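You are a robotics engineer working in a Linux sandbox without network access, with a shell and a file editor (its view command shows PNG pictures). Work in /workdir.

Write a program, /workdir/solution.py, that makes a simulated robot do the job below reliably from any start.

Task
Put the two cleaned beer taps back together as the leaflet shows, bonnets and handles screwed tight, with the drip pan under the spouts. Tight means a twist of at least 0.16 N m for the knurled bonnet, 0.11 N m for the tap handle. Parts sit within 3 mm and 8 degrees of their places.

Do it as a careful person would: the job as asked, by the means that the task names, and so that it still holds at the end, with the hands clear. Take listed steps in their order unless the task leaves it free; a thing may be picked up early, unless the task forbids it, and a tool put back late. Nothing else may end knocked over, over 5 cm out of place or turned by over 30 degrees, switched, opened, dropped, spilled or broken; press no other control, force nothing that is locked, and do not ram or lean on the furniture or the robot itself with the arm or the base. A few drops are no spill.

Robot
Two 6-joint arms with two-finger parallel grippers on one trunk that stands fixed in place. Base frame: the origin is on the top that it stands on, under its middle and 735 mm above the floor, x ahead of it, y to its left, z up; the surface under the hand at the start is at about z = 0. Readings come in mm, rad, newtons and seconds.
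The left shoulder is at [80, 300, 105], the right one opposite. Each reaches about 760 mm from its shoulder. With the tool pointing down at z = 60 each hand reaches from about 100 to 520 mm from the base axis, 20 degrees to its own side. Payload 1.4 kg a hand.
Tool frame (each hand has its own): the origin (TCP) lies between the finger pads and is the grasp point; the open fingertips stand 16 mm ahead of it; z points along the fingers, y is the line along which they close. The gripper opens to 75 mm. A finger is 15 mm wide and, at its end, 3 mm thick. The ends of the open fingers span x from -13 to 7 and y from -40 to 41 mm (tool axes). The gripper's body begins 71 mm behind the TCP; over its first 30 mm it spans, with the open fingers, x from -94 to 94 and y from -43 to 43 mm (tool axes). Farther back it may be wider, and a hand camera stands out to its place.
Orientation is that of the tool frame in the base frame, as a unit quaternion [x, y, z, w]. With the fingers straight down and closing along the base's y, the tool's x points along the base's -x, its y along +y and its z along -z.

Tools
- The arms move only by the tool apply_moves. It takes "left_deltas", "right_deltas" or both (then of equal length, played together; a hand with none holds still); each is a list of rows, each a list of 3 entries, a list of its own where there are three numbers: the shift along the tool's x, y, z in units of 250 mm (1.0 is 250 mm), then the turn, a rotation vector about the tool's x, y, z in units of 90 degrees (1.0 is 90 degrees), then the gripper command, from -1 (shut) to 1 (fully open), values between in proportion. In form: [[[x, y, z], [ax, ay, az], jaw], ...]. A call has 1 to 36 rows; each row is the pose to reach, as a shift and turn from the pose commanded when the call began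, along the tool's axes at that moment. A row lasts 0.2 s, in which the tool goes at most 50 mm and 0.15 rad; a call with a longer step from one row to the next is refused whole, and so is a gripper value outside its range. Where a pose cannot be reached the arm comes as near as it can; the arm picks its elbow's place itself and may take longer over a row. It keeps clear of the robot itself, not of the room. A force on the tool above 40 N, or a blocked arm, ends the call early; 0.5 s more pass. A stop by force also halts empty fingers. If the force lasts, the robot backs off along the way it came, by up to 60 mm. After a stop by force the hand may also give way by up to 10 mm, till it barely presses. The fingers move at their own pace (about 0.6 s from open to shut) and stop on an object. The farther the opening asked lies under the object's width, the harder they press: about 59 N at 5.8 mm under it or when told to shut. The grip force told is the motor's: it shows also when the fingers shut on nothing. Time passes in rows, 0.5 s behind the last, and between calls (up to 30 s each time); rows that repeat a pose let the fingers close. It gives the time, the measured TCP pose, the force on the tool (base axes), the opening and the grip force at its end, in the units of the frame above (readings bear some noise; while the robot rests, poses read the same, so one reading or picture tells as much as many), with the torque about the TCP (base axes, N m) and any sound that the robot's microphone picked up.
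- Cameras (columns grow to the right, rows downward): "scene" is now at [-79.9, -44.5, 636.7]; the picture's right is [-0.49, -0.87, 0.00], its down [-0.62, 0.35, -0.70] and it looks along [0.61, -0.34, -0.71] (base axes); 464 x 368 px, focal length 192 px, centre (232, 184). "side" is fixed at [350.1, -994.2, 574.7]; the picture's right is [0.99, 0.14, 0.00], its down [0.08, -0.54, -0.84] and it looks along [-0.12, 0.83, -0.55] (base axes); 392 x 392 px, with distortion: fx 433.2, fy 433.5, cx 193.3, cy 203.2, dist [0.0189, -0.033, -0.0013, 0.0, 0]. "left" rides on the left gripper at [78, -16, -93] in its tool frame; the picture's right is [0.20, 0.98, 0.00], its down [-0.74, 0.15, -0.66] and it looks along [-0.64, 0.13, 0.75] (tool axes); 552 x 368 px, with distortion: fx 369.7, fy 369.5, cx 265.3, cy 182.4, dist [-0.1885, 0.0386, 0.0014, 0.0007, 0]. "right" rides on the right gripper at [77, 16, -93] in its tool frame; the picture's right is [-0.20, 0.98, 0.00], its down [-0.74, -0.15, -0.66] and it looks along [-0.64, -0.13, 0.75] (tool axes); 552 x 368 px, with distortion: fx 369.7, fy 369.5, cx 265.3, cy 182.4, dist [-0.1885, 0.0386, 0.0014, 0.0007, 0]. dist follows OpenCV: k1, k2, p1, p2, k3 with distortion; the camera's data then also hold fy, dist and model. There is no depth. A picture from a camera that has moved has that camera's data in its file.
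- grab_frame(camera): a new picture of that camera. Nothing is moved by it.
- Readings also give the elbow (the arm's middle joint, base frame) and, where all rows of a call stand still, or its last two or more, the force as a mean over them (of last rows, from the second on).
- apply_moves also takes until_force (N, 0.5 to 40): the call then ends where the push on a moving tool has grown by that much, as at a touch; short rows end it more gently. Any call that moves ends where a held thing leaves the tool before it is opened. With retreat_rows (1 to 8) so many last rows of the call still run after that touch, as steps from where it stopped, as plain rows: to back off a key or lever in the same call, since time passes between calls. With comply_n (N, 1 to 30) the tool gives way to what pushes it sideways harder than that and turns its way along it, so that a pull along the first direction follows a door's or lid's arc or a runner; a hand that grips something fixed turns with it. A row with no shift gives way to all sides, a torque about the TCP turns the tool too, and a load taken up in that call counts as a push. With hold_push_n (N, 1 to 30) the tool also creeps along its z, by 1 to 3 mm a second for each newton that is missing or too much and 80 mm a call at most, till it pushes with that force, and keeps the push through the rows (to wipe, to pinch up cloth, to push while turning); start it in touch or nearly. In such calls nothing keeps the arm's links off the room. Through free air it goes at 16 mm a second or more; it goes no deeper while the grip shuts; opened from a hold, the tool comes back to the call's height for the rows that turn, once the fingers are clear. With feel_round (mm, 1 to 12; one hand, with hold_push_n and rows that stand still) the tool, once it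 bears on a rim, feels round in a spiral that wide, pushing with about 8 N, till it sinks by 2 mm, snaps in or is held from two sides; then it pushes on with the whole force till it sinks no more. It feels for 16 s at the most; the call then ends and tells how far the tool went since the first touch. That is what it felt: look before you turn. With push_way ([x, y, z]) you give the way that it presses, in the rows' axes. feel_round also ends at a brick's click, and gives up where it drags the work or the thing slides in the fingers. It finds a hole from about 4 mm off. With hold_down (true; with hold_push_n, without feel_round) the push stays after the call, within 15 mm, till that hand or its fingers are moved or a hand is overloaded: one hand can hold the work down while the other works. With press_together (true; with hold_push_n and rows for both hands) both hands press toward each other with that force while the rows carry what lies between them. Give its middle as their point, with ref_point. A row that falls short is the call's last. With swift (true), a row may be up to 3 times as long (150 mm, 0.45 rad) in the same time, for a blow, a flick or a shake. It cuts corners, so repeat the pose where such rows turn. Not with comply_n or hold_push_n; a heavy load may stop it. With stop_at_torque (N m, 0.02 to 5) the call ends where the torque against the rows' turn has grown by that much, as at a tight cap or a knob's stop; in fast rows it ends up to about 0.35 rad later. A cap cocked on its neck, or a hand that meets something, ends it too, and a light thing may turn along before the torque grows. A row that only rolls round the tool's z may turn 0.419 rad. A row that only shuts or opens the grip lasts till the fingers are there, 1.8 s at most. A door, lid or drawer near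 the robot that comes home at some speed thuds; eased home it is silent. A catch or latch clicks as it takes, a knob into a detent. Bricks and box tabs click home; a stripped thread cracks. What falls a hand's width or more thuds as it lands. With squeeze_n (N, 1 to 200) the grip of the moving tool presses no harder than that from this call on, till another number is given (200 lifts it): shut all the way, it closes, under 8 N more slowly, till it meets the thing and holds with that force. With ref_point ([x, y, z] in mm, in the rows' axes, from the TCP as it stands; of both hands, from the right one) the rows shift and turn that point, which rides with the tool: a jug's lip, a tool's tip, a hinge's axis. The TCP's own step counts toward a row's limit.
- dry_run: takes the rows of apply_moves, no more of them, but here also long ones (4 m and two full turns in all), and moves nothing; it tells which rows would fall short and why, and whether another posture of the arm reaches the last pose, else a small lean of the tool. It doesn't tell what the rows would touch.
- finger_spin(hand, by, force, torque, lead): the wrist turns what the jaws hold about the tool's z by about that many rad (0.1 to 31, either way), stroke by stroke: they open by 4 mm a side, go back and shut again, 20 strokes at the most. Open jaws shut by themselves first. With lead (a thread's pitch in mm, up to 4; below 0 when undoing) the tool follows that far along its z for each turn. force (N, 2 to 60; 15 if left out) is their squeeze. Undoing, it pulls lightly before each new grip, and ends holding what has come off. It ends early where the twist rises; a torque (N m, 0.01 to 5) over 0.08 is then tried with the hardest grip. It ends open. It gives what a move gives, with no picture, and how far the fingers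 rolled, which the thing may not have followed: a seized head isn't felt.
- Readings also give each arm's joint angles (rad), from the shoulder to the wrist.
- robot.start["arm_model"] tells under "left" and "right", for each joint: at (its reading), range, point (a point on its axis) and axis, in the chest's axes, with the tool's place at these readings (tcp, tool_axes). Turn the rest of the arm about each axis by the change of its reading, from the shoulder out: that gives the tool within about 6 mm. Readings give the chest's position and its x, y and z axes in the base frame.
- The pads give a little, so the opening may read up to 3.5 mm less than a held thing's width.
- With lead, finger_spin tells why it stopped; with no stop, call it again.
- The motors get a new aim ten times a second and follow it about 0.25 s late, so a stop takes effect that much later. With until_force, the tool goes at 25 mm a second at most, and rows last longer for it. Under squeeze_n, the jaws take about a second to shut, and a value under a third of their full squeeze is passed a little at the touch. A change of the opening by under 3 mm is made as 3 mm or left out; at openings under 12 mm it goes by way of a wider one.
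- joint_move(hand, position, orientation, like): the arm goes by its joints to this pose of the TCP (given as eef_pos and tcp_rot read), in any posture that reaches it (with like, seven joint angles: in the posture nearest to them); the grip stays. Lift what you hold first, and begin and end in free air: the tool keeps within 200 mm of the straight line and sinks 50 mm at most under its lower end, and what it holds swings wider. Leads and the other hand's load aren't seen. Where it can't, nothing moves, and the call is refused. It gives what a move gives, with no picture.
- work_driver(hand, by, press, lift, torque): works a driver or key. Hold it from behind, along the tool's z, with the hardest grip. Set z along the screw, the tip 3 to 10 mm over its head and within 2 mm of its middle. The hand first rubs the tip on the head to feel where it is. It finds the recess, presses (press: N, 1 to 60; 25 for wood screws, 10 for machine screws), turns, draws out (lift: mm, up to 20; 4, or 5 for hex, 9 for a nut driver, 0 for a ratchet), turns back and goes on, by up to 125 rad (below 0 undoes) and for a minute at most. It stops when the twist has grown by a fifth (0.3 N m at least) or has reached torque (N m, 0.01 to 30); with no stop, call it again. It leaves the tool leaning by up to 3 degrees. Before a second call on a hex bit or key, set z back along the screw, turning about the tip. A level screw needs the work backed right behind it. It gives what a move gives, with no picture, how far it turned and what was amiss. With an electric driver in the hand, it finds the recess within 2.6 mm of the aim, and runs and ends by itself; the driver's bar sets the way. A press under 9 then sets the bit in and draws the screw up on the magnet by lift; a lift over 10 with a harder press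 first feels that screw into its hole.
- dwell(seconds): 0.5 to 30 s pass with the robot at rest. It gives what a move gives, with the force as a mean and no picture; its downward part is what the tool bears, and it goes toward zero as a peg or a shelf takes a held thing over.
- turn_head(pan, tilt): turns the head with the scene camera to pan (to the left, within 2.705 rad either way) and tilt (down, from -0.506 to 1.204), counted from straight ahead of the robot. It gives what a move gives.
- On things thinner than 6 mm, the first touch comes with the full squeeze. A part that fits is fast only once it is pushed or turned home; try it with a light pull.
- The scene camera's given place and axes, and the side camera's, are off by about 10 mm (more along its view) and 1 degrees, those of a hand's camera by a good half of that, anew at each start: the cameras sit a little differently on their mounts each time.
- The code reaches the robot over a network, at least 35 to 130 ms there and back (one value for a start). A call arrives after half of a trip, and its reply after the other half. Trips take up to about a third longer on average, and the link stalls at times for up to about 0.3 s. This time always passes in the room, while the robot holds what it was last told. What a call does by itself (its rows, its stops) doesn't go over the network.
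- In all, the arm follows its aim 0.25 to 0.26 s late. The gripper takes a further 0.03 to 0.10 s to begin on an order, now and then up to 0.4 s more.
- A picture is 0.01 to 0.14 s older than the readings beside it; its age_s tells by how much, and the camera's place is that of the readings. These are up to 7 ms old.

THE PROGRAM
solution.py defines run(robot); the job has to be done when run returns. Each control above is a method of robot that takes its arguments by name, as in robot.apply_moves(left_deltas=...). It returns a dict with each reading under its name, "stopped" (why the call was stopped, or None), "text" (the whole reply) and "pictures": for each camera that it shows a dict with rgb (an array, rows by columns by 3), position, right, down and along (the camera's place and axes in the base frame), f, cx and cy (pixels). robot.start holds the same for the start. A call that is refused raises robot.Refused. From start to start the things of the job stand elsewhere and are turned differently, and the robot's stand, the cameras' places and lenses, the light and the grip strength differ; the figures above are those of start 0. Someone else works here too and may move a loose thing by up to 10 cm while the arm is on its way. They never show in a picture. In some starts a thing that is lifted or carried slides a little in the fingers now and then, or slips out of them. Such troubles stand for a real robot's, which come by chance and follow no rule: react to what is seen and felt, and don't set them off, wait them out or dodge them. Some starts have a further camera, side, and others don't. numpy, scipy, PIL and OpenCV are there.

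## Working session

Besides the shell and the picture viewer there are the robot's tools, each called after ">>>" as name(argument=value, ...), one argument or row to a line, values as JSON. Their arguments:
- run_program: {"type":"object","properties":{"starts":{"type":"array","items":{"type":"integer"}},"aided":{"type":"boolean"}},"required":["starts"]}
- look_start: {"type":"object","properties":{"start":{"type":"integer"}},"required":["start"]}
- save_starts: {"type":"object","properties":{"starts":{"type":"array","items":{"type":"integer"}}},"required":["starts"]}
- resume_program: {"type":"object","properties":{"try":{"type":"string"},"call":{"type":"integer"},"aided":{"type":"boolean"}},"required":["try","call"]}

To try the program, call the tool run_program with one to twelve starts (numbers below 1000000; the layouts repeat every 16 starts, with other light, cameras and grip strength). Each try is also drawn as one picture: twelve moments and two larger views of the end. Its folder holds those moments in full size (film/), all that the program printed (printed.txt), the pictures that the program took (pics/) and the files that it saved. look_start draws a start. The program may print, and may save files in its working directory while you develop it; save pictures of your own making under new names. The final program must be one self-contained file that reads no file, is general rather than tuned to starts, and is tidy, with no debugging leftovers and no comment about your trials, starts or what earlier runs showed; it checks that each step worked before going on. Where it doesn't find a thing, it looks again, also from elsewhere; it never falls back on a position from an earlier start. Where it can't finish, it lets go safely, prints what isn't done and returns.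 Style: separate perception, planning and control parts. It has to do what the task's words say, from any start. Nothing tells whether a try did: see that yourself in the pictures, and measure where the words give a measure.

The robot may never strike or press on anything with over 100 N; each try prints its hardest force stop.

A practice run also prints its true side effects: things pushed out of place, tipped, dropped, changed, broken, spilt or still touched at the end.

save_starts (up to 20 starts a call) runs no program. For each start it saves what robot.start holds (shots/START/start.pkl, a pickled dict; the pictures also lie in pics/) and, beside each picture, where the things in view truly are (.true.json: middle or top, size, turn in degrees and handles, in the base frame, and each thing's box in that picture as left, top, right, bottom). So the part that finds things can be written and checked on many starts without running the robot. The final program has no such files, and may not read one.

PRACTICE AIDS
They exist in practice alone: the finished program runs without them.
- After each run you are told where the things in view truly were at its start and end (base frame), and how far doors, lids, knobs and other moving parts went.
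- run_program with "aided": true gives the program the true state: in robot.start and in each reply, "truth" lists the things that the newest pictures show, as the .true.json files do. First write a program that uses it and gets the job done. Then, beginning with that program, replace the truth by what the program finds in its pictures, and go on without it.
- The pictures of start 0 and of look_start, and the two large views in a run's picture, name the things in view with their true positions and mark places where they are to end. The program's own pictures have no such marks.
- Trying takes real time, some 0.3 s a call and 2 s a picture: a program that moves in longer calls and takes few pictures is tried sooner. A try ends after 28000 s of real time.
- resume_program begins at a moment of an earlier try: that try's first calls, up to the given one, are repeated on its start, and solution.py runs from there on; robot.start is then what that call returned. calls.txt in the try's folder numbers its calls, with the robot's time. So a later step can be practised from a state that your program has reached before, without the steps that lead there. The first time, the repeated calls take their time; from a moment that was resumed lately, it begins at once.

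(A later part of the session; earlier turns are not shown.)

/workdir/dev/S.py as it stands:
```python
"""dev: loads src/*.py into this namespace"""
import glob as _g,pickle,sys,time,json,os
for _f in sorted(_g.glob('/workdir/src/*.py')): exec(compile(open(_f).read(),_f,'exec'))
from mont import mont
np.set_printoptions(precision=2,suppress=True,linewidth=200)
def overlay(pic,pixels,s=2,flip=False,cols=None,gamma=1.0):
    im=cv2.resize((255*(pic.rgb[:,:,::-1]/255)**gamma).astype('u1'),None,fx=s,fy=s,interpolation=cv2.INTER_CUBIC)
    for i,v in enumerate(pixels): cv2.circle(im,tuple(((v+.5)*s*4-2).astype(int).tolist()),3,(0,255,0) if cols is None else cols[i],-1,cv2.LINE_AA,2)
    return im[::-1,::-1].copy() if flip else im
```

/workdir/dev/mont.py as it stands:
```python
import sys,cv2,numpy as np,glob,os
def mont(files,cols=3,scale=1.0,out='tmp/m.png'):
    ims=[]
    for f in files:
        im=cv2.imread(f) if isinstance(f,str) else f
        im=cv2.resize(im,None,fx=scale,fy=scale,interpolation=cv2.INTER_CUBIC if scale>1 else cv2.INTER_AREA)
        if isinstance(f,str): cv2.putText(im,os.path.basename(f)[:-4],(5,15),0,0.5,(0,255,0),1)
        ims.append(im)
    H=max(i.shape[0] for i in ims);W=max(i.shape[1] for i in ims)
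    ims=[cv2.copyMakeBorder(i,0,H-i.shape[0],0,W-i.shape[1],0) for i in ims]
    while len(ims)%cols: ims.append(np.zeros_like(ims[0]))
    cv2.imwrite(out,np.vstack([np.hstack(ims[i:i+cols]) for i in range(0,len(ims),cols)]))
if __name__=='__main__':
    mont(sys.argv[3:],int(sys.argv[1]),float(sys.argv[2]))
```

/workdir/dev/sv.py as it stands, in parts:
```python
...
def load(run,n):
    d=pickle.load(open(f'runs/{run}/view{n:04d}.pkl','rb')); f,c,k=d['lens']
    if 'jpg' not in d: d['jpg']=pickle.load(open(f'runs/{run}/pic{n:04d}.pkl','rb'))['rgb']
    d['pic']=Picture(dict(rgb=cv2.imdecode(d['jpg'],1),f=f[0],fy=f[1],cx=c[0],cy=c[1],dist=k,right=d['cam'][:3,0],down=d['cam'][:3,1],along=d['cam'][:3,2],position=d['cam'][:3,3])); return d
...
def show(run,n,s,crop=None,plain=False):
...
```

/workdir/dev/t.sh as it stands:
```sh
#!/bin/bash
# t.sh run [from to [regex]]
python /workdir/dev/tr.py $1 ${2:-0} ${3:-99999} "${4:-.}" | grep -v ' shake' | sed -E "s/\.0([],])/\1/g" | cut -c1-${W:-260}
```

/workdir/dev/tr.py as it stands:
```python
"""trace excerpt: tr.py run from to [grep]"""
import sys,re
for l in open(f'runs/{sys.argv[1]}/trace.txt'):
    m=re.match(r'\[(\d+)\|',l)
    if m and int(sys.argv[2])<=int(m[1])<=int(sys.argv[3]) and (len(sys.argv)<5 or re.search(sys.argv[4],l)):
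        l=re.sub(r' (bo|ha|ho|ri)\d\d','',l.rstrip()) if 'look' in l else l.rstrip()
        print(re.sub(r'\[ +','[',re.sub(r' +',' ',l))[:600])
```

```bash
cd /workdir && for s in 0 1 2 3 4 6; do echo == $s; grep -E "TROUBLE|DONE|!!" runs/023_start$s/trace.txt | cut -c1-170; done
```

```text
== 0
[92|173] DONE pan pan [-49.    0.4  12. ] [89.4 -0.5  0.3] 0.78 [('pan', [327.0, -265.0, 32.0], 89.0, 0, [23.0, 41.0])]
[123|225] DONE seal-1 seal [ -8.5 -47.9 121.3] [ 1.5 -0.2 -0. ] 0.78 [('seal', [369.0, -314.0, 133.0], -50.0, 0, [131.0, 135.0])]
[158|282] DONE seal1 seal [ -8.5  48.  121.9] [ 1.5 -0.1 -0.1] 0.81 [('seal', [370.0, -218.0, 133.0], -119.0, 0, [131.0, 135.0]), ('seal', [369.0, -314.0, 133.0], -50.0, 
[240|450] DONE lever-1 lever [ -8.5 -48.2 132.9] [ 1.5 -0.1  0.1] 0.61 [('lever', [369.0, -314.0, 152.0], -87.0, 0, [121.0, 183.0])]
[282|527] DONE lever1 lever [ -8.6  48.  130.2] [1.5 1.4 0.1] 0.67 [('lever', [370.0, -218.0, 152.0], -87.0, 0, [121.0, 183.0]), ('lever', [369.0, -314.0, 152.0], -87.0, 
[309|573] DONE ring-1 ring [ -8.5 -47.8 133.4] [ 1.5 -1.   0.1] 0.74 [('ring', [369.0, -314.0, 146.0], -51.0, 0, [143.0, 149.0])]
[348|646] DONE ring1 ring [ -8.4  47.7 134.1] [ 1.5 -0.1 -0.4] 0.76 [('ring', [370.0, -218.0, 146.0], -126.0, 0, [143.0, 149.0]), ('ring', [369.0, -314.0, 146.0], -51.0, 
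[475|887] DONE bonnet-1 bonnet [ -8.3 -48.  123.8] [ 1.5 -0.3  0. ] 0.74 [('bonnet', [369.0, -314.0, 142.0], 167.0, 0, [132.0, 152.0])]
[608|1133] DONE bonnet1 bonnet [ -8.2  47.9 123.7] [ 1.5 -0.   0.2] 0.74 [('bonnet', [370.0, -218.0, 142.0], 106.0, 0, [132.0, 152.0]), ('bonnet', [369.0, -314.0, 142.0],
[610|1138] TROUBLE the handle is not where it should be  <- carry_out put_handle take_for_tap take miss
[771|1430] DONE handle-1 handle [ -8.7 -48.2 160.2] [ 1.5 -1.  -0. ] 0.77 [('handle', [369.0, -314.0, 213.0], -69.0, 0, [169.0, 256.0])]
[938|1736] DONE handle1 handle [ -8.7  47.5 160.8] [ 1.5 -1.3 -0.4] 0.76 [('handle', [370.0, -218.0, 213.0], -108.0, 0, [169.0, 256.0]), ('handle', [369.0, -314.0, 213.0]
== 1
[75|134] DONE pan pan [-48.6  -0.4  11.9] [89.9 -0.7  0. ] 0.78 [('pan', [330.0, -260.0, 32.0], 90.0, 0, [23.0, 41.0])]
[111|195] DONE seal-1 seal [ -8.5 -47.7 121.2] [ 0.1  0.1 -0.1] 0.75 [('seal', [371.0, -308.0, 133.0], -62.0, 0, [131.0, 135.0])]
[139|239] DONE seal1 seal [ -8.5  48.  121.5] [ 0.1 -0.  -0.1] 0.76 [('seal', [372.0, -212.0, 133.0], -117.0, 0, [131.0, 135.0]), ('seal', [371.0, -308.0, 133.0], -62.0, 
[213|380] DONE lever-1 lever [ -8.5 -48.1 133.3] [ 0.1 -0.4 -0.7] 0.64 [('lever', [372.0, -308.0, 152.0], -88.0, 0, [121.0, 183.0])]
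[246|437] DONE lever1 lever [ -8.5  48.  132.7] [ 0.1 -0.4 -0.6] 0.66 [('lever', [372.0, -212.0, 152.0], -90.0, 0, [121.0, 183.0]), ('lever', [372.0, -308.0, 152.0], -88.
[281|502] DONE ring-1 ring [ -8.6 -48.4 134.2] [ 0.1 -0.2 -0.3] 0.71 [('ring', [372.0, -309.0, 146.0], -49.0, 0, [143.0, 149.0])]
[312|554] DONE ring1 ring [ -8.5  47.7 134. ] [ 0.1  0.  -0.2] 0.74 [('ring', [372.0, -212.0, 146.0], -125.0, 0, [143.0, 149.0]), ('ring', [372.0, -309.0, 146.0], -49.0, 
[437|788] DONE bonnet-1 bonnet [ -8.3 -48.1 123.7] [ 0.1 -0.1  0.1] 0.79 [('bonnet', [372.0, -308.0, 142.0], 167.0, 0, [132.0, 152.0])]
[449|818] TROUBLE the bonnet is not in the fingers  <- put_bonnet take_for_tap take look look
[465|851] TROUBLE the bonnet is not in the fingers  <- put_bonnet take_for_tap take look look
[481|884] TROUBLE the bonnet is not in the fingers  <- put_bonnet take_for_tap take look look
[497|916] TROUBLE the bonnet is not in the fingers  <- put_bonnet take_for_tap take look look
[513|949] TROUBLE the bonnet is not in the fingers  <- put_bonnet take_for_tap take look look
== 2
[79|148] DONE pan pan [-48.3  -0.9  11.9] [90.2 -0.8  0.1] 0.77 [('pan', [330.0, -261.0, 32.0], 90.0, 0, [23.0, 41.0])]
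[111|199] DONE seal-1 seal [ -8.5 -48.  121.7] [ 0.7 -0.1 -0.1] 0.71 [('seal', [372.0, -308.0, 133.0], -62.0, 0, [131.0, 135.0])]
[140|244] DONE seal1 seal [ -8.5  48.2 121.7] [ 0.7 -0.1 -0.1] 0.77 [('seal', [372.0, -212.0, 133.0], -117.0, 0, [131.0, 135.0]), ('seal', [372.0, -308.0, 133.0], -62.0, 
[196|346] DONE lever-1 lever [ -8.4 -47.8 132.9] [ 0.7 -0.3 -0.1] 0.58 [('lever', [372.0, -308.0, 152.0], -90.0, 0, [121.0, 183.0])]
[227|399] DONE lever1 lever [ -8.6  48.2 130.6] [0.7 0.7 0.2] 0.62 [('lever', [372.0, -212.0, 152.0], -90.0, 0, [121.0, 183.0]), ('lever', [372.0, -308.0, 152.0], -90.0, 
[262|464] DONE ring-1 ring [ -8.6 -47.9 133.3] [ 0.7 -0.5 -0.5] 0.71 [('ring', [372.0, -308.0, 146.0], -51.0, 0, [143.0, 149.0])]
[295|524] DONE ring1 ring [ -8.5  48.  134.1] [ 0.7 -0.1 -0. ] 0.71 [('ring', [372.0, -212.0, 146.0], -124.0, 0, [143.0, 149.0]), ('ring', [372.0, -308.0, 146.0], -51.0, 
[413|746] DONE bonnet-1 bonnet [ -8.4 -48.  123.8] [ 0.7 -0.1  0.2] 0.73 [('bonnet', [372.0, -308.0, 142.0], 171.0, 0, [132.0, 152.0])]
[534|971] DONE bonnet1 bonnet [ -8.2  48.  123.5] [ 0.7 -0.4  0.3] 0.71 [('bonnet', [372.0, -212.0, 142.0], 103.0, 0, [132.0, 152.0]), ('bonnet', [372.0, -308.0, 142.0], 
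[684|1242] DONE handle-1 handle [ -8.7 -47.8 160.1] [ 0.7 -0.9 -0.1] 0.76 [('handle', [372.0, -307.0, 213.0], -64.0, 0, [169.0, 256.0])]
[831|1508] DONE handle1 handle [ -8.7  48.1 160.5] [ 0.7 -0.9 -0. ] 0.77 [('handle', [372.0, -211.0, 213.0], -101.0, 0, [169.0, 256.0]), ('handle', [372.0, -307.0, 213.0]
== 3
[81|138] TROUBLE a pose is out of reach  <- shove g glide line reach
[90|149] TROUBLE a pose is out of reach  <- shove g glide line reach
[99|160] TROUBLE a pose is out of reach  <- shove g glide line reach
[113|186] TROUBLE a pose is out of reach  <- shove g slide line reach
[119|193] TROUBLE the pan is not where it should be  <- carry_out carry_out fin push_pan miss
== 4
[62|101] TROUBLE the pan is not where it should be  <- carry_out carry_out fin push_pan miss
[102|140] TROUBLE a pan was not found  <- run carry_out carry_out lay_pan find
[142|178] TROUBLE a pan was not found  <- run carry_out carry_out lay_pan find
[182|217] TROUBLE a pan was not found  <- run carry_out carry_out lay_pan find
[222|255] TROUBLE a pan was not found  <- run carry_out carry_out lay_pan find
== 6
[77|144] DONE pan pan [-46.6  -1.2  12. ] [89.4  0.4 -0. ] 0.75 [('pan', [332.0, -261.0, 32.0], 90.0, 0, [23.0, 41.0])]
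[108|197] DONE seal-1 seal [ -8.5 -48.  121.5] [ 0.4 -0.  -0.1] 0.65 [('seal', [372.0, -308.0, 133.0], -78.0, 0, [131.0, 135.0])]
[138|248] DONE seal1 seal [ -8.5  48.  121.6] [ 0.4 -0.1 -0. ] 0.78 [('seal', [372.0, -212.0, 133.0], -117.0, 0, [131.0, 135.0]), ('seal', [372.0, -308.0, 133.0], -78.0, 
[202|372] DONE lever-1 lever [ -8.4 -47.8 133. ] [ 0.4 -0.3 -0.1] 0.62 [('lever', [372.0, -308.0, 152.0], -89.0, 0, [121.0, 183.0])]
[254|480] DONE lever1 lever [ -8.5  48.2 132.9] [ 0.4 -0.5 -0.2] 0.63 [('lever', [372.0, -212.0, 152.0], -92.0, 0, [121.0, 183.0]), ('lever', [372.0, -308.0, 152.0], -89.
[285|536] DONE ring-1 ring [ -8.6 -48.3 133.9] [ 0.4  0.1 -0.6] 0.72 [('ring', [371.0, -309.0, 146.0], -51.0, 0, [143.0, 149.0])]
[315|588] DONE ring1 ring [ -8.5  47.9 134. ] [ 0.4 -0.2 -0.3] 0.72 [('ring', [372.0, -212.0, 146.0], -123.0, 0, [143.0, 149.0]), ('ring', [371.0, -309.0, 146.0], -51.0, 
[440|826] DONE bonnet-1 bonnet [ -8.4 -48.  123.7] [ 0.4 -0.1  0.1] 0.76 [('bonnet', [372.0, -308.0, 142.0], 167.0, 0, [132.0, 152.0])]
[565|1068] DONE bonnet1 bonnet [ -8.2  47.9 123.5] [ 0.4 -0.3  0.2] 0.73 [('bonnet', [372.0, -212.0, 142.0], 105.0, 0, [132.0, 152.0]), ('bonnet', [372.0, -308.0, 142.0],
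[716|1348] DONE handle-1 handle [ -8.6 -47.8 160.2] [ 0.4 -0.9 -0. ] 0.77 [('handle', [372.0, -308.0, 213.0], -68.0, 0, [169.0, 256.0])]
[716|1348] TROUBLE there is no clear way  <- put_handle take_for_tap take travel route
[871|1645] DONE handle1 handle [ -8.8  48.  160.6] [ 0.4 -1.  -0. ] 0.76 [('handle', [372.0, -212.0, 213.0], -107.0, 0, [169.0, 256.0]), ('handle', [372.0, -308.0, 213.0]
```

```bash
cd /workdir && W=240 dev/t.sh 023_start1 437 466; grep SURVEY runs/023_start1/trace.txt | cut -c1-700; PYTHONPATH=$PYTHONPATH:dev python dev/sv.py 023_start1 3 0.7 439,442,445,449 all; cat dev/sv.py
```

```text
[437|788] slide err [-0.3 1.4 -1.1 1.6 6. -71.8] F [-8. 1.1 -5.1]
[437|788] DONE bonnet-1 bonnet [-8.3 -48.1 123.7] [0.1 -0.1 0.1] 0.79 [('bonnet', [372, -308, 142], 167, 0, [132, 152])]
[437|788] CHECKPOINT bonnet1 call 437
[439|794] look [329.4 -25.8 92.3] corr [0.1 0.2 -0.1 0.3 -0.3 0.3]
[441|795] look [327.1 -25.8 48.6] corr [-1.1 1.7 0.3 1.9 -0.4 6.2]
[442|801] glide err [24.4 2.2 -6. -7.8 1. -84.5] F [-1.3 -0.4 1.1]
[443|801] look [330.6 -23.7 22.5] corr [3.2 -0.8 -3.2 -6.7 -11.8 0.7]
[448|815] trim 5 [22.01, 1.57, -8.59]
[449|818] grip (0, 20) 0.0 0.0
[449|818] TROUBLE the bonnet is not in the fingers <- put_bonnet take_for_tap take look look
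[450|820] grip (30,) 29.8 0.0
[451|822] slide err [19.6 6.4 -1.8 -9. 8. -58.6] F [-0.4 -0.9 -4.6]
[453|825] look [273.4 -73.9 151. ] corr [-0.5 0.3 -0.6 3.2 2.3 -4.5] st64
[455|827] look [327.9 -20.5 93.4] corr [-1.4 -0.2 0.1 -1.1 2.7 1.9]
[457|828] look [329.8 -19. 50.2] corr [-0.3 0.1 1.5 1.6 -0.4 -0.6]
[458|834] glide err [26.3 2.9 -7.3 -8.5 -0.1 -83.4] F [-3.1 -2.9 -0.5]
[459|834] look [327.5 -20.8 26.6] corr [0.2 -0.4 -0.2 -1.7 0.4 -0.3]
[464|848] trim 5 [21.83, 0.43, -9.52]
[465|851] grip (0, 20) 0.0 40.1
[465|851] TROUBLE the bonnet is not in the fingers <- put_bonnet take_for_tap take look look
[466|852] grip (30,) 29.8 0.0
[35|45] SURVEY [('stand', [373, -259, 0], 0), ('bonnet', [353, -500, 0], 7), ('handle', [433, -58, 0], 5), ('holder', [348, -419, 0], 7), ('holder', [348, -98, 0], 2), ('lever', [348, -419, 20], np.int64(8)), ('lever', [348, -98, 20], np.int64(6)), ('seal', [273, -419, 8], 4), ('bonnet', [353, -18, 0], 6), ('handle', [433, -459, 0], 6), ('seal', [273, -99, 9], 5), ('ring', [273, -33, 8], 5), ('pan', [343, -569, 0], 3), ('ring', [273, -484, 8], 6)]
"""show saved views: sv.py run cols scale idx[,idx..] [crop x0,y0,x1,y1 in flipped px] [plain]"""
from S import *
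import glob
def load(run,n):
    d=pickle.load(open(f'runs/{run}/view{n:04d}.pkl','rb')); f,c,k=d['lens']
    if 'jpg' not in d: d['jpg']=pickle.load(open(f'runs/{run}/pic{n:04d}.pkl','rb'))['rgb']
    d['pic']=Picture(dict(rgb=cv2.imdecode(d['jpg'],1),f=f[0],fy=f[1],cx=c[0],cy=c[1],dist=k,right=d['cam'][:3,0],down=d['cam'][:3,1],along=d['cam'][:3,2],position=d['cam'][:3,3])); return d
def views(run): return [int(f[-8:-4]) for f in sorted(glob.glob(f'runs/{run}/view*.pkl'))]
def show(run,n,s,crop=None,plain=False):
    d=load(run,n); pic=d['pic']; cov=silhouette(pic,d['mount'],finger_hulls(d['opening']),1); th=list(d['things'])
    if d['held']: th.append((d['held'][0],d['cam']@inverse(d['mount'])@d['held'][1]))
    o=outline_of(pic,d['cam'],th,cov,spacing=5); im=overlay(pic,[] if plain else o.pixels,s,True,[(255,0,255) if d['held'] and k==len(th)-1 else (0,255,0) for k in o.owners],.75)
    if crop=='tip':
        u=pic.size-1-pic.project(d['mount'],np.array([0,0,18.])); crop=[u[0]-90,u[1]-70,u[0]+90,u[1]+80]
    if crop=='tall':
        u=pic.size-1-pic.project(d['mount'],np.array([0,0,18.])); crop=[u[0]-90,68,u[0]+90,368]
    if crop: c=(np.array(crop)*s).astype(int); im=im[max(c[1],0):c[3],max(c[0],0):c[2]].copy()
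    cv2.putText(im,str(n),(5,22),0,.8,(0,255,255),2); return im
if __name__=='__main__':
    run=sys.argv[1]; V=views(run); idx=eval('['+sys.argv[4]+']'); idx=[V[i] if i<0 else i for i in idx]; crop=sys.argv[5] if len(sys.argv)>5 else 'all'
    mont([show(run,n,float(sys.argv[3]),None if crop=='all' else crop if crop in('tip','tall') else eval(crop),len(sys.argv)>6) for n in idx],int(sys.argv[2]),1)Traceback (most recent call last):
  File "/workdir/dev/sv.py", line 21, in <module>
    mont([show(run,n,float(sys.argv[3]),None if crop=='all' else crop if crop in('tip','tall') else eval(crop),len(sys.argv)>6) for n in idx],int(sys.argv[2]),1)
          ~~~~^^^^^^^^^^^^^^^^^^^^^^^^^^^^^^^^^^^^^^^^^^^^^^^^^^^^^^^^^^^^^^^^^^^^^^^^^^^^^^^^^^^^^^^^^^^^^^^^^^^^^^^^^^^^^^^^^
  File "/workdir/dev/sv.py", line 10, in show
    d=load(run,n); pic=d['pic']; cov=silhouette(pic,d['mount'],finger_hulls(d['opening']),1); th=list(d['things'])
  File "/workdir/dev/sv.py", line 5, in load
    d=pickle.load(open(f'runs/{run}/view{n:04d}.pkl','rb')); f,c,k=d['lens']
                  ~~~~^^^^^^^^^^^^^^^^^^^^^^^^^^^^^^^^^^^^
FileNotFoundError: [Errno 2] No such file or directory: 'runs/023_start1/view0442.pkl'
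```

```bash
cd /workdir && PYTHONPATH=$PYTHONPATH:dev python dev/sv.py 023_start1 3 0.7 439,441,443,455,457,459 all; python - <<'E'
import pickle
L=pickle.load(open('/workdir/runs/023_start1/log.pkl','rb'))
last=None
for n,name,r in L:
    t=[(x['centre'],x['yaw']) for x in r.get('truth',[]) if 'bonnet' in x['name'] and x['centre'][1]>-150]
    if t and t!=last: print(n,name,r.get('clock'),t); last=t
E
```

```text
1 apply_moves 4.9 [([360.0, -20.0, 19.0], -90.0)]
442 apply_moves 800.7 [([362.0, -16.0, 19.0], -88.0)]
444 apply_moves 803.9 [([362.0, -16.0, 19.0], -87.0)]
449 apply_moves 818.4 [([362.0, -16.0, 19.0], -88.0)]
458 apply_moves 833.8 [([363.0, -15.0, 19.0], -87.0)]
460 apply_moves 836.6 [([365.0, -11.0, 19.0], -84.0)]
465 apply_moves 851.1 [([365.0, -10.0, 19.0], -85.0)]
474 apply_moves 866.3 [([366.0, -9.0, 19.0], -84.0)]
476 apply_moves 869.2 [([367.0, -6.0, 19.0], -81.0)]
479 apply_moves 877.5 [([367.0, -5.0, 19.0], -82.0)]
490 apply_moves 899.0 [([368.0, -4.0, 19.0], -82.0)]
492 apply_moves 901.9 [([371.0, -1.0, 19.0], -77.0)]
493 apply_moves 904.6 [([371.0, 0.0, 19.0], -77.0)]
495 apply_moves 910.2 [([371.0, 0.0, 19.0], -78.0)]
506 apply_moves 931.5 [([372.0, 1.0, 19.0], -77.0)]
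508 apply_moves 934.3 [([376.0, 5.0, 19.0], -72.0)]
```

View /workdir/tmp/m.png

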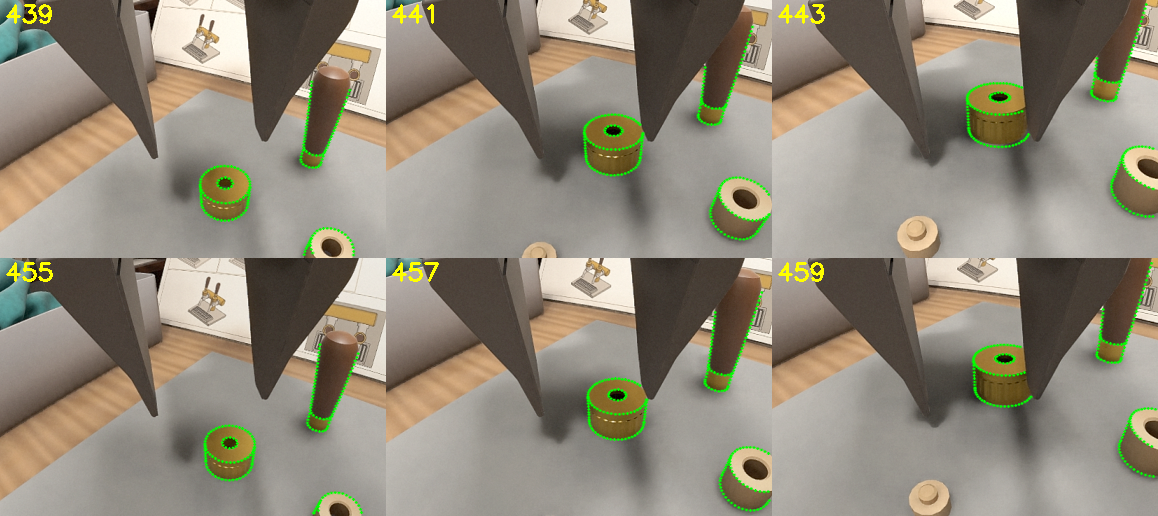

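```bash
cd /workdir && W=200 dev/t.sh 023_start1 410 437; python - <<'E'
import pickle
L=pickle.load(open('/workdir/runs/023_start1/log.pkl','rb'))
for n,name,r in L:
    if n in(433,434,435): print(n,r['text'].replace('\n',' | ')[:100], [k for k in r])
E
grep -n -E "^43[0-7]" runs/023_start1/calls.txt | cut -c1-300
```

```text
[410|742] grip (0, 20) 33.8 20.8
[411|743] swing -0.47 T 0.12 off [0.8 1.4 1. ]
[412|745] swing -0.47 T 0.11 off [1.1 0.8 0.7]
[413|746] swing -0.47 T 0.16 off [1.6 -0.2 0.4]
[414|748] swing -0.47 T 0.13 off [0.4 -0.8 0.4]
[415|750] swing -0.47 T 0.11 off [0.1 -1.2 0.7]
[416|751] swing -0.25 T 0.12 off [-0.1 -1.5 0.5]
[417|752] grip (52,) 51.8 0.2
[418|758] swing 2.6 T -0.09 off [1.5 1.2 -0.2]
[419|758] look [363.4 -309.8 145. ] corr [0. -0.1 -0.1 0. 0.2 -0.8] st71 le65
[420|760] grip (0, 20) 33.8 20.3
[421|762] swing -0.47 T 0.1 off [0.9 1.3 -0.4]
[422|763] swing -0.47 T 0.1 off [1.4 0.7 0. ]
[423|765] swing -0.47 T 0.11 off [1.3 0.1 -0.2]
[424|766] swing -0.47 T 0.15 off [0.6 -0.7 -0.6]
[425|768] swing -0.47 T 0.14 off [-0.2 -1.3 -0.4]
[426|769] swing -0.25 T 0.12 off [-0.2 -1.6 -0.3]
[427|771] grip (52,) 51.8 0.0
[428|776] swing 2.6 T -0.07 off [1.2 0.8 -0.4]
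[429|776] look [363.6 -309.5 144.7] corr [0.1 -0. 0.1 -0.3 -0.5 0. ] st70 le69
[430|778] grip (0, 20) 34.1 20.1
[431|780] swing -0.47 T 0.09 off [0.1 1.2 -0.3]
[432|781] swing -0.47 T 0.11 off [0.7 0.6 0. ]
[433|783] swing -0.47 T 0.13 off [0.8 0.1 -0.2]
[434|785] swing -0.47 T 0.48 off [-0. -0.2 -0.2]
[435|786] grip (52,) 52.1 0.0
[436|786] look [363.4 -305.4 144.6] corr [-0.5 -0.7 0.5 -1.3 0.2 3.6] st76 pa56 le71
[437|788] slide err [-0.3 1.4 -1.1 1.6 6. -71.8] F [-8. 1.1 -5.1]
[437|788] DONE bonnet-1 bonnet [-8.3 -48.1 123.7] [0.1 -0.1 0.1] 0.79 [('bonnet', [372, -308, 142], 167, 0, [132, 152])]
[437|788] CHECKPOINT bonnet1 call 437
433 clock: 783.0 | left_eef_pos: [397.9, 293.4, 133.5] | left_tcp_rot: [-0.002, 1.0, -0.007, -0.002] | l ['stopped', 'text', 'clock', 'right_eef_pos', 'right_tcp_rot', 'right_ft_force', 'right_torque', 'right_opening', 'right_finger_force', 'right_joint angles', 'right_elbow', "right joints allow a turn about the tool's z of", 'chest position', 'chest axes', 'head pan, tilt', 'truth']
434 clock: 784.6 | left_eef_pos: [397.9, 293.4, 133.5] | left_tcp_rot: [-0.002, 1.0, -0.007, -0.002] | l ['stopped', 'text', 'clock', 'right_eef_pos', 'right_tcp_rot', 'right_ft_force', 'right_torque', 'right_opening', 'right_finger_force', 'right_joint angles', 'right_elbow', "right joints allow a turn about the tool's z of", 'chest position', 'chest axes', 'head pan, tilt', 'truth']
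435 clock: 786.0 | left_eef_pos: [397.9, 293.4, 133.5] | left_tcp_rot: [-0.002, 1.0, -0.007, -0.002] | l ['stopped', 'text', 'clock', 'right_eef_pos', 'right_tcp_rot', 'right_ft_force', 'right_mean force', 'right_torque', 'right_opening', 'right_finger_force', 'right_joint angles', 'right_elbow', 'right hand out of reach, approached as far as the arm can', "right joints allow a turn about the tool's z of", 'chest position', 'chest axes', 'head pan, tilt', 'truth']
430:430 778.3 s apply_moves
431:431 779.9 s apply_moves
432:432 781.4 s apply_moves
433:433 783.0 s apply_moves
434:434 784.6 s apply_moves
435:435 786.0 s apply_moves
436:436 786.0 s grab_frame
437:437 787.5 s apply_moves
```

```bash
cd /workdir && python - <<'E'
import pickle,glob,collections
L=pickle.load(open('/workdir/runs/023_start1/log.pkl','rb'))
for n,name,r in L:
    if n in(434,435): print(n,'\n'.join(l for l in r['text'].split('\n') if not l.startswith('left')))
for s in (0,1,2,3,4,6):
    L=pickle.load(open(f'/workdir/runs/023_start{s}/log.pkl','rb'))
    c=collections.defaultdict(list)
    for n,name,r in L:
        for k in r:
            if k.startswith('right') and not k.startswith('right_') and 'joints allow' not in k or k in('sound','heard'): c[k].append(n)
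    print(s,dict(c))
keys=set()
for f in glob.glob('/workdir/runs/0[12]*/log.pkl'):
    try:
        for e in pickle.load(open(f,'rb')): keys|=set(e[2])
    except Exception as e: pass
print(keys)
E
```

```text
434 clock: 784.6
right_eef_pos: [368.2, -307.7, 153.2]
right_tcp_rot: [0.232, 0.97, -0.016, 0.071]
right_ft_force: [8.4, 0.4, 3.4]
right_torque: [0.03, -0.03, 0.48]
right_opening: 34.1
right_finger_force: 20.0
right_joint angles: [-0.051, 0.175, 0.0, 1.506, 1.326, 1.627, 0.414]
right_elbow: [126.0, -302.7, 364.9]
right joints allow a turn about the tool's z of: [1.571, -2.618]
chest position: [-0.1, 0.1, 104.9]
chest axes: [[1.0, 0.0, 0.0], [0.0, 1.0, 0.0], [0.0, 0.0, 1.0]]
head pan, tilt: [-0.503, 0.897]
435 clock: 786.0
right_eef_pos: [368.6, -307.0, 153.2]
right_tcp_rot: [0.238, 0.969, -0.015, 0.07]
right_ft_force: [1.2, 0.6, 0.3]
right_mean force: [0.74, 0.69, 0.28]
right_torque: [-0.01, 0.0, -0.04]
right_opening: 52.1
right_finger_force: 0.0
right_joint angles: [-0.051, 0.175, 0.0, 1.508, 1.326, 1.627, 0.428]
right_elbow: [126.0, -302.7, 364.9]
right hand out of reach, approached as far as the arm can: row 1 (row 1: the arm can't take that pose from this posture; short by 0.0 mm and 0.087 rad)
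right joints allow a turn about the tool's z of: [1.571, -2.618]
chest position: [-0.1, 0.1, 104.9]
chest axes: [[1.0, 0.0, 0.0], [0.0, 1.0, 0.0], [0.0, 0.0, 1.0]]
head pan, tilt: [-0.503, 0.897]
0 {}
1 {'right hand out of reach, approached as far as the arm can': [435]}
2 {}
3 {}
4 {}
6 {}
{"right joints allow a turn about the tool's z of", 'stopped in row 18 (right hand)', 'every row is in reach', 'right_ft_force', 'text', 'taken', 'right_torque', 'right_joint angles', 'chest position', 'right_eef_pos', 'truth', 'clock', 'right_mean force', 'right hand out of reach, approached as far as the arm can', 'chest axes', 'stopped in row 32 (right hand)', 'stopped in row 4 (right hand)', 'stopped', 'right_tcp_rot', 'right_finger_force', 'right_elbow', 'right_opening', 'right hand would fall short', 'head pan, tilt'}
```

```bash
cd /workdir && W=230 dev/t.sh 023_start4 35 63; echo; W=230 dev/t.sh 023_start3 36 122 'look|shove|TROUBLE|let go|grip'
```

```text
[35|44] look [272.9 -330.1 168. ] corr [0.2 0.4 0.5 0.7 -2.2 1.3] st73
[35|44] SURVEY [('stand', [387, -256, 0], 0), ('bonnet', [368, -498, 0], 7), ('handle', [446, -55, 0], 5), ('holder', [361, -95, 0], 3), ('holder', [362, -417, 0], 7), ('lever', [361, -95, 20], np.int64(6)), ('lever', [362, -417, 
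[35|44] CHECKPOINT pan call 35
[37|48] look [365.6 -562.8 89.3] corr [1.2 0.8 -1. 5.5 -2.8 -5.4] pa71
[39|50] look [360.4 -564.4 43.4] corr [-2. -0.1 -0.7 4.2 1.7 3.5] pa62
[40|53] glide err [2.2 -1.6 -0.9 -3.2 -2.3 5.8] F [-4.8 3.4 -0.8]
[41|53] look [363.3 -567.5 21.9] corr [1.8 -1.1 -1.9 -2.2 -6.9 6.3] pa60
[41|53] trim 0 [0.39, -0.41, 0.94]
[42|56] grip (0, 25) 49.8 26.1
[43|56] look [363.3 -567.6 21.7] corr [-0. 0.1 -0.3 0.5 -0.3 0.5] held [-1.6 -0.1 23. ] [0.3 -0. -57.3] 0.58 394
[44|58] slide err [-0.1 -0. 5.3 -5.2 -6.5 0.9] F [-2.6 1.7 -4.9]
[45|58] look [363.9 -568. 46. ] corr [0.5 -0.4 -0.5 -1. -1.2 -0.4] held [-1.7 -0.1 23. ] [0.3 0.1 -57.3] 0.59 389
[48|69] look [255.5 -257.1 63. ] corr [-2. 1. 1.2 -7.9 9. -0.3] st70 held [-1.5 -0.1 22.8] [0.5 0. -57.3] 0.53 389
[52|82] trim 2 [-0.46, -1.37, 1.24]
[53|82] look [293.9 -255.3 49. ] corr [2.3 0.2 0.9 4.2 -6.2 -5.1] st68 held [-2.3 0. 23.8] [1.2 -0.2 -57.3] 0.55 388
[54|86] glide err [2.5 0.7 3.1 2. -10.7 2.1] F [-0.2 0.7 -2.3]
[55|86] look [306.3 -256.9 44.1] corr [-0.1 1.1 -0. 0.9 0.1 3.4] st68 held [-2.3 0. 23.8] [1.1 -0.2 -57.3] 0.54 388
[56|89] trim 1 [-0.43, 0.01, -1.24]
[57|90] grip (68,) 67.6 0.1
[57|90] let go [('pan', [308, -268, 36], 88, 3, [22, 49])]
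[58|92] slide err [1. 0.2 1.4 -0.4 0.2 -0.6] F [-0.3 -0.6 -4.7]
[58|92] CHECKPOINT panf call 58
[60|99] look [267.6 -277.2 99.3] corr [-4.1 -2.4 -0.3 2.7 12.4 -11.7] st70 pa51
[62|101] look [274.2 -236. 100. ] corr [2. 0.9 0.2 0.3 -7.2 7.8] st75 pa45
[62|101] TROUBLE the pan is not where it should be <- carry_out carry_out fin push_pan miss
[63|102] grip (75,) 74.8 0.1

[37|48] look [351. -571.4 91.7] corr [0.4 -1.5 0.7 -1.7 -5.6 -3.2] pa74
[39|49] look [344.4 -565.8 43.4] corr [-0.2 1. -1. 3.1 3. 4. ] pa64
[41|53] look [349.3 -568.3 26. ] corr [0.7 -0.1 0.4 -2.5 -2.1 0.1] pa67
[45|63] grip (0, 25) 49.6 21.2
[46|63] look [349.5 -568. 22.6] corr [0.2 -0.2 -0.2 0.1 -1.8 0.4] held [-1.6 -0.1 25. ] [1.3 0.6 -57.3] 0.6 332
[48|66] look [350.1 -568.9 46.2] corr [0.5 -0.4 -0.3 -1.3 -1.8 0. ] held [-1.6 -0.1 25. ] [1.4 0.7 -57.3] 0.61 330
[51|76] look [234.5 -265.3 61.9] corr [-1.7 0.8 -0.9 -0.1 8.7 1.7] st73 held [-1.4 -0.1 24.9] [1.4 0.7 -57.3] 0.58 330
[54|83] look [271. -262.5 51. ] corr [0.4 -0.1 0.5 -0.2 0.6 -3.7] st73 held [-1.3 -0.2 24.9] [1.3 0.6 -57.3] 0.53 334
[56|88] look [286.2 -263.2 44.9] corr [-0.1 0.9 0.2 -0. 1.6 2.5] st72 held [-1.2 -0.2 24.9] [1. 0.5 -57.3] 0.53 334
[59|95] grip (68,) 67.7 0.0
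[59|95] let go [('pan', [304, -274, 36], 88, 3, [23, 49])]
[62|103] look [252. -283.5 100.5] corr [-0.3 -0.9 0.2 -2. -0.1 -1.1] st73 pa69
[64|105] look [254.7 -243.2 100.8] corr [0.4 0.6 -0.1 2.1 -1.2 1. ] st74 pa69
[64|105] shove [-74.4 90.3 27. ] [-74.4 79.2 27. ] pan [-69.4 4.1 15.3] [87.8 -1.7 1.7] 0.69 [('pan', [304, -274, 36], 88, 3, [23, 49])]
[66|109] grip (0, 10) 0.0 14.6
[67|109] look [264.7 -172.7 65.1] corr [0.8 -0.7 0.2 -1.1 -2.4 -3.9] st73
[76|131] look [252.9 -281.6 99.9] corr [-0.1 -0.1 0.2 -0.9 -0.5 0.6] st77 pa66
[78|132] look [251.9 -244.1 99.4] corr [-0.5 0.3 -0.1 0.9 2. 0.6] st75 pa63
[78|132] shove [-75.2 -88.9 27. ] [-75.2 -79.2 27. ] pan [-70.2 -2.7 14.3] [88.4 0.6 1.2] 0.63 [('pan', [304, -274, 36], 88, 3, [23, 49])]
[80|138] grip (0, 10) 0.0 10.4
[81|138] look [262.6 -350.2 65.5] corr [0.7 -0.3 0.2 -1.2 -1.6 0.1] st72 pa49
[81|138] TROUBLE a pose is out of reach <- shove g glide line reach
[82|140] grip (30,) 29.9 0.1
[85|144] look [254.8 -281.9 99.4] corr [0. 0.2 0.2 1.5 -1.1 1. ] st75 pa66
[87|145] look [251.5 -243.8 99.4] corr [-0.3 -0.3 -0.3 -1.6 1.6 -0.5] st76 pa66
[87|145] shove [-75.4 -88.9 27. ] [-75.4 -79.2 27. ] pan [-70.4 -2.7 14.4] [88.2 0.8 1.5] 0.66 [('pan', [304, -274, 36], 88, 3, [23, 49])]
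[89|149] grip (0, 10) 0.0 5.1
[90|149] look [263.1 -351.6 66.2] corr [0.4 -0.2 -0. -0.9 -1.4 0.4] st70 pa52
[90|149] TROUBLE a pose is out of reach <- shove g glide line reach
[91|151] grip (30,) 29.9 0.0
[94|155] look [254. -282. 99.6] corr [-0.2 0.2 0.3 1.2 -0.2 -0.6] st77 pa67
[96|156] look [251.7 -245.1 100.4] corr [-0.3 -0.3 -0.1 -1.1 1.2 -0.3] st75 pa69
[96|156] shove [-75.8 -88.9 27. ] [-75.8 -79.2 27. ] pan [-70.8 -2.7 14.8] [88. 1. 1.8] 0.69 [('pan', [304, -274, 36], 88, 3, [23, 49])]
[98|160] grip (0, 10) 0.0 33.9
[99|160] look [262.6 -350.7 65. ] corr [0.6 -0.2 -0.1 -0.9 -1.2 1. ] st67
[99|160] TROUBLE a pose is out of reach <- shove g glide line reach
[100|162] grip (30,) 29.9 0.0
[103|166] look [253.7 -282.1 101.3] corr [-0.3 0.2 0.3 1.1 0. -0.8] st77 pa67
[105|167] look [250.2 -243.5 100.4] corr [-0.3 0. -0. -1. 0.8 2.2] st76 pa69
[105|167] shove [-75.9 -88.9 27. ] [-75.9 -79.2 27. ] pan [-70.9 -2.7 15. ] [87.9 1. 2. ] 0.69 [('pan', [304, -274, 36], 88, 3, [23, 49])]
[107|172] grip (0, 10) 0.0 8.9
[108|172] look [263.4 -351.3 66. ] corr [0.1 -0.5 -0.1 -0.4 -0.4 -1.6] st69
[113|186] TROUBLE a pose is out of reach <- shove g slide line reach
[114|187] grip (30,) 29.9 0.0
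[117|191] look [258.3 -281.8 101.2] corr [0.4 0.2 0.2 0.8 -1.6 -0.8] st77 pa33
[119|193] look [252.2 -243.7 100.7] corr [-0.8 0.1 -0.2 -0.9 2.4 1.9] st77 pa34
[119|193] TROUBLE the pan is not where it should be <- carry_out carry_out fin push_pan miss
[120|194] grip (75,) 74.5 0.0
```

```bash
cd /workdir && ls runs/023_start4/view00[3-6]* | tr '\n' ' '; for s in 0 1 2 6; do echo == $s; W=230 dev/t.sh 023_start$s 36 95 'shove|let go|DONE pan'; done
```

```text
runs/023_start4/view0031.pkl runs/023_start4/view0033.pkl runs/023_start4/view0035.pkl runs/023_start4/view0037.pkl runs/023_start4/view0039.pkl runs/023_start4/view0041.pkl runs/023_start4/view0043.pkl runs/023_start4/view0045.pkl runs/023_start4/view0048.pkl runs/023_start4/view0053.pkl runs/023_start4/view0055.pkl runs/023_start4/view0060.pkl runs/023_start4/view0062.pkl runs/023_start4/view0066.pkl runs/023_start4/view0068.pkl == 0
[59|99] let go [('pan', [307, -267, 32], 89, 0, [23, 41])]
[64|108] shove [-102. 0. 21.] [-76.4 0. 21. ] pan [-66.4 -1.1 12.2] [89.6 -3.6 0.1] 0.77 [('pan', [307, -267, 32], 89, 0, [23, 41])]
[79|147] shove [-54.2 -87.8 27. ] [-54.2 -79.2 27. ] pan [-49.2 -1.6 11.9] [89.7 -0.7 0.1] 0.77 [('pan', [327, -268, 32], 89, 0, [23, 41])]
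[92|173] DONE pan pan [-49. 0.4 12. ] [89.4 -0.5 0.3] 0.78 [('pan', [327, -265, 32], 89, 0, [23, 41])]
== 1
[57|92] let go [('pan', [308, -260, 32], 89, 0, [23, 41])]
[62|102] shove [-106.4 0. 21. ] [-76.4 0. 21. ] pan [-70.8 -0.3 11.9] [88.6 -0.5 0. ] 0.74 [('pan', [308, -260, 32], 89, 0, [23, 41])]
[75|134] DONE pan pan [-48.6 -0.4 11.9] [89.9 -0.7 0. ] 0.78 [('pan', [330, -260, 32], 90, 0, [23, 41])]
== 2
[60|102] let go [('pan', [308, -261, 32], 91, 0, [23, 41])]
[65|111] shove [-106.1 0. 21. ] [-76.4 0. 21. ] pan [-70.5 -1.3 11.8] [90.5 1.2 -0. ] 0.74 [('pan', [308, -261, 32], 91, 0, [23, 41])]
[79|148] DONE pan pan [-48.3 -0.9 11.9] [90.2 -0.8 0.1] 0.77 [('pan', [330, -261, 32], 90, 0, [23, 41])]
== 6
[57|95] let go [('pan', [308, -261, 32], 90, 0, [23, 41])]
[62|105] shove [-106.2 0. 21. ] [-76.4 0. 21. ] pan [-70.6 -0.9 12. ] [89.9 1.4 0.1] 0.74 [('pan', [308, -261, 32], 90, 0, [23, 41])]
[77|144] DONE pan pan [-46.6 -1.2 12. ] [89.4 0.4 -0. ] 0.75 [('pan', [332, -261, 32], 90, 0, [23, 41])]
```

```bash
cd /workdir && python - <<'E'
import pickle
for s,a,b in ((4,40,59),(3,44,61),(2,44,61)):
    L=pickle.load(open(f'/workdir/runs/023_start{s}/log.pkl','rb')); print(s)
    for n,name,r in L:
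        t=[(x['centre'],x['yaw'],x['tilt']) for x in r.get('truth',[]) if 'pan' in x['name']]
        if a<=n<=b and name!='grab_frame': print(' ',n,t,r['right_eef_pos'])
E
PYTHONPATH=$PYTHONPATH:dev python dev/sv.py 023_start4 3 0.8 39,41,45,55,60,62 all
```

```text
4
  40 [([350.0, -570.0, 18.0], 0.0, 0)] [354.2, -564.7, 31.3]
  42 [([350.0, -570.0, 18.0], 0.0, 0)] [354.2, -564.9, 31.3]
  44 [([350.0, -570.0, 42.0], 0.0, 1)] [354.3, -564.7, 56.3]
  46 [([256.0, -266.0, 129.0], 89.0, 23)] [257.7, -264.3, 139.9]
  47 [([255.0, -267.0, 61.0], 89.0, 24)] [256.2, -265.5, 71.6]
  49 [([287.0, -267.0, 44.0], 90.0, 24)] [287.3, -266.0, 53.4]
  50 [([290.0, -267.0, 46.0], 89.0, 25)] [289.7, -264.7, 55.2]
  51 [([290.0, -267.0, 46.0], 89.0, 26)] [290.2, -264.9, 55.6]
  52 [([293.0, -266.0, 47.0], 89.0, 26)] [292.4, -264.4, 56.3]
  54 [([305.0, -268.0, 42.0], 90.0, 25)] [304.3, -266.3, 51.6]
  56 [([307.0, -268.0, 43.0], 89.0, 26)] [307.1, -265.5, 52.9]
  57 [([308.0, -268.0, 36.0], 88.0, 3)] [307.8, -266.3, 53.2]
  58 [([308.0, -268.0, 36.0], 88.0, 3)] [306.7, -266.7, 74.2]
  59 [([308.0, -268.0, 36.0], 88.0, 3)] [262.1, -282.8, 106.5]
3
  44 [([350.0, -570.0, 18.0], 0.0, 0)] [352.9, -577.1, 31.3]
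  45 [([350.0, -570.0, 18.0], 0.0, 0)] [352.9, -577.5, 31.4]
  47 [([351.0, -571.0, 41.0], 0.0, 0)] [353.7, -577.4, 55.5]
  49 [([259.0, -278.0, 129.0], 86.0, 22)] [258.2, -267.6, 145.4]
  50 [([249.0, -276.0, 61.0], 89.0, 22)] [246.4, -265.1, 77.1]
  52 [([280.0, -276.0, 46.0], 89.0, 23)] [278.0, -265.7, 62.7]
  53 [([285.0, -274.0, 49.0], 89.0, 24)] [282.1, -263.8, 66.0]
  55 [([300.0, -275.0, 43.0], 89.0, 24)] [297.4, -265.8, 59.7]
  57 [([302.0, -275.0, 44.0], 89.0, 25)] [299.4, -265.8, 60.8]
  58 [([304.0, -274.0, 44.0], 89.0, 25)] [300.8, -264.9, 61.1]
  59 [([304.0, -274.0, 36.0], 88.0, 3)] [300.8, -264.9, 61.2]
  60 [([304.0, -274.0, 36.0], 88.0, 3)] [301.5, -265.2, 83.3]
  61 [([304.0, -274.0, 36.0], 88.0, 3)] [261.8, -288.4, 109.5]
2
  44 [([350.0, -570.0, 18.0], 0.0, 0)] [349.5, -571.0, 33.4]
  45 [([350.0, -570.0, 18.0], 0.0, 0)] [349.7, -570.8, 33.0]
  46 [([350.0, -570.0, 18.0], 0.0, 0)] [349.6, -570.6, 33.0]
  48 [([350.0, -570.0, 40.0], 0.0, 1)] [348.7, -570.3, 55.9]
  50 [([254.0, -261.0, 112.0], 90.0, 23)] [247.0, -262.9, 124.3]
  51 [([252.0, -263.0, 57.0], 90.0, 23)] [244.8, -263.7, 69.4]
  53 [([286.0, -261.0, 43.0], 90.0, 24)] [279.0, -262.7, 54.9]
  54 [([288.0, -261.0, 46.0], 90.0, 25)] [281.1, -262.6, 57.3]
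  55 [([289.0, -260.0, 46.0], 90.0, 25)] [281.9, -262.2, 57.5]
  57 [([304.0, -261.0, 40.0], 90.0, 24)] [297.9, -262.8, 51.5]
  59 [([307.0, -261.0, 41.0], 90.0, 25)] [300.0, -262.4, 52.5]
  60 [([308.0, -261.0, 32.0], 91.0, 0)] [300.1, -262.4, 52.5]
  61 [([308.0, -261.0, 32.0], 91.0, 0)] [300.0, -263.2, 74.0]
```

View /workdir/tmp/m.png

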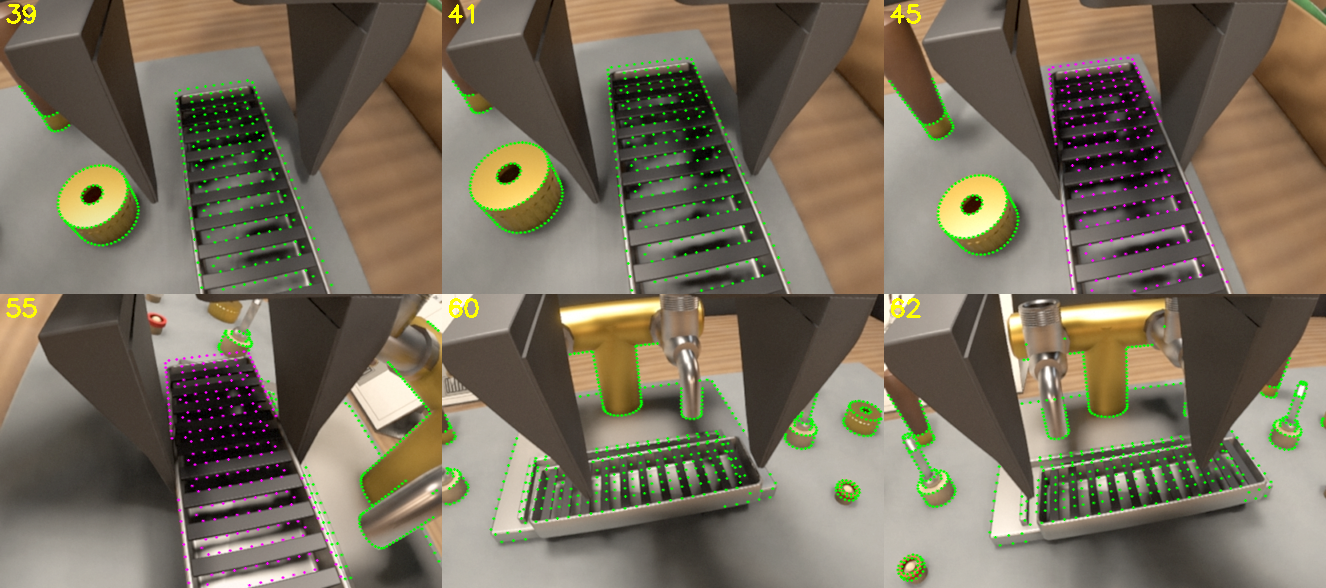

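```bash
cd /workdir && for s in 0 1 2 3 4 6; do grep SURVEY runs/023_start$s/trace.txt | grep -oE "\('(pan|bonnet)', \[[^]]*-(5|49)[^]]*\], [0-9]+" | tr '\n' ' '; echo; done; cat dev/replay.py dev/S.py; PYTHONPATH=$PYTHONPATH:dev python - <<'E'
from sv import *
ims=[show('023_start2',n,2.2,c,p) for n,c,p in ((37,[120,90,440,368],True),(37,[120,90,440,368],False))]+[show('023_start2',n,1.6,[60,120,500,340],p) for n,p in ((79,True),(79,False))]
mont(ims,2,1)
E
```

```text
('bonnet', [344, -509, 0], 7 ('pan', [332, -577, 0], 5 
('bonnet', [353, -500, 0], 7 ('pan', [343, -569, 0], 3 
('bonnet', [355, -507, 0], 7 ('pan', [344, -579, 0], 4 
('bonnet', [352, -497, 0], 7 ('pan', [349, -570, 0], 5 
('bonnet', [368, -498, 0], 7 ('pan', [363, -567, 0], 4 
('bonnet', [357, -504, 0], 7 ('pan', [346, -574, 0], 4 
"""offline replay of a run's readings and pictures"""
from S import *
import os
class Tape:
    def __init__(s,run):
        s.run=run; s.log=pickle.load(open(f'runs/{run}/log.pkl','rb'))
        p=f'runs/{run}/start.pkl'; s.start=pickle.load(open(p if os.path.exists(p) else f'shots/{run.split("start")[1]}/start.pkl','rb'))
        s.Refused=Exception; s.i=0
    def pic(s,n,cam='right'):
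        p=f'runs/{s.run}/pic{n:04d}.pkl'
        if os.path.exists(p):
            d=pickle.load(open(p,'rb')); d['rgb']=cv2.imdecode(d['rgb'],1); return d
        import glob
        k=[m for m,name,_ in s.log if name=='grab_frame'].index(n); b=sorted(glob.glob(f'runs/{s.run}/pics/*_{cam}.png'))[k+1][:-4]; d=json.load(open(b+'.json')); d['rgb']=cv2.imread(b+'.png')[:,:,::-1]; return d
    def grab_frame(s,camera): return {'pictures':{camera:s.pic(s.n,camera)}}
    def frames(s,w,last=10**9):
        for n,name,r in s.log:
            if n>last: return
            s.n=n
            if name=='grab_frame': yield n
            elif 'right_eef_pos' in r: w.servo._take(r)
def survey(run,verbose=True,last=35):
    t=Tape(run); w=Worker(t); shots=[]; k=0; out=[]
    for n in t.frames(w,last):
        if len(shots)<3:
            shots.append((w.servo.picture('right'),w.servo.opening))
            if len(shots)==3: w.arm.mount=find_mount(shots,w.told_mount)
            continue
        t0=time.time(); b=w.tool(); v=w.look(); t1=time.time()
        if 0<k<14: discover(w.world,v,w.board,PARTS)
        k+=1; out.append(w.stand.match if w.stand.seen>60 else np.nan)
        if verbose: print(n,f'{t1-t0:.2f}',(twist_between(b,w.tool())*[1,1,1,1e3,1e3,1e3]).round(1),w.stand.seen,' '.join(f'{x.kind[:2]}{x.match*100:.0f}' for x in w.world.things if x.seen>=10))
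    return w,out
if __name__=='__main__':
    for run in sys.argv[2:]:
        w,out=survey(run,last=int(sys.argv[1]))
        print({k:(w.arm.errors[s]*np.where(w.arm.spread[s]<.1,1e3,1)).round(1).tolist() for k,s in w.arm.slot.items()})
"""dev: loads src/*.py into this namespace"""
import glob as _g,pickle,sys,time,json,os
for _f in sorted(_g.glob('/workdir/src/*.py')): exec(compile(open(_f).read(),_f,'exec'))
from mont import mont
np.set_printoptions(precision=2,suppress=True,linewidth=200)
def overlay(pic,pixels,s=2,flip=False,cols=None,gamma=1.0):
    im=cv2.resize((255*(pic.rgb[:,:,::-1]/255)**gamma).astype('u1'),None,fx=s,fy=s,interpolation=cv2.INTER_CUBIC)
    for i,v in enumerate(pixels): cv2.circle(im,tuple(((v+.5)*s*4-2).astype(int).tolist()),3,(0,255,0) if cols is None else cols[i],-1,cv2.LINE_AA,2)
    return im[::-1,::-1].copy() if flip else im
```

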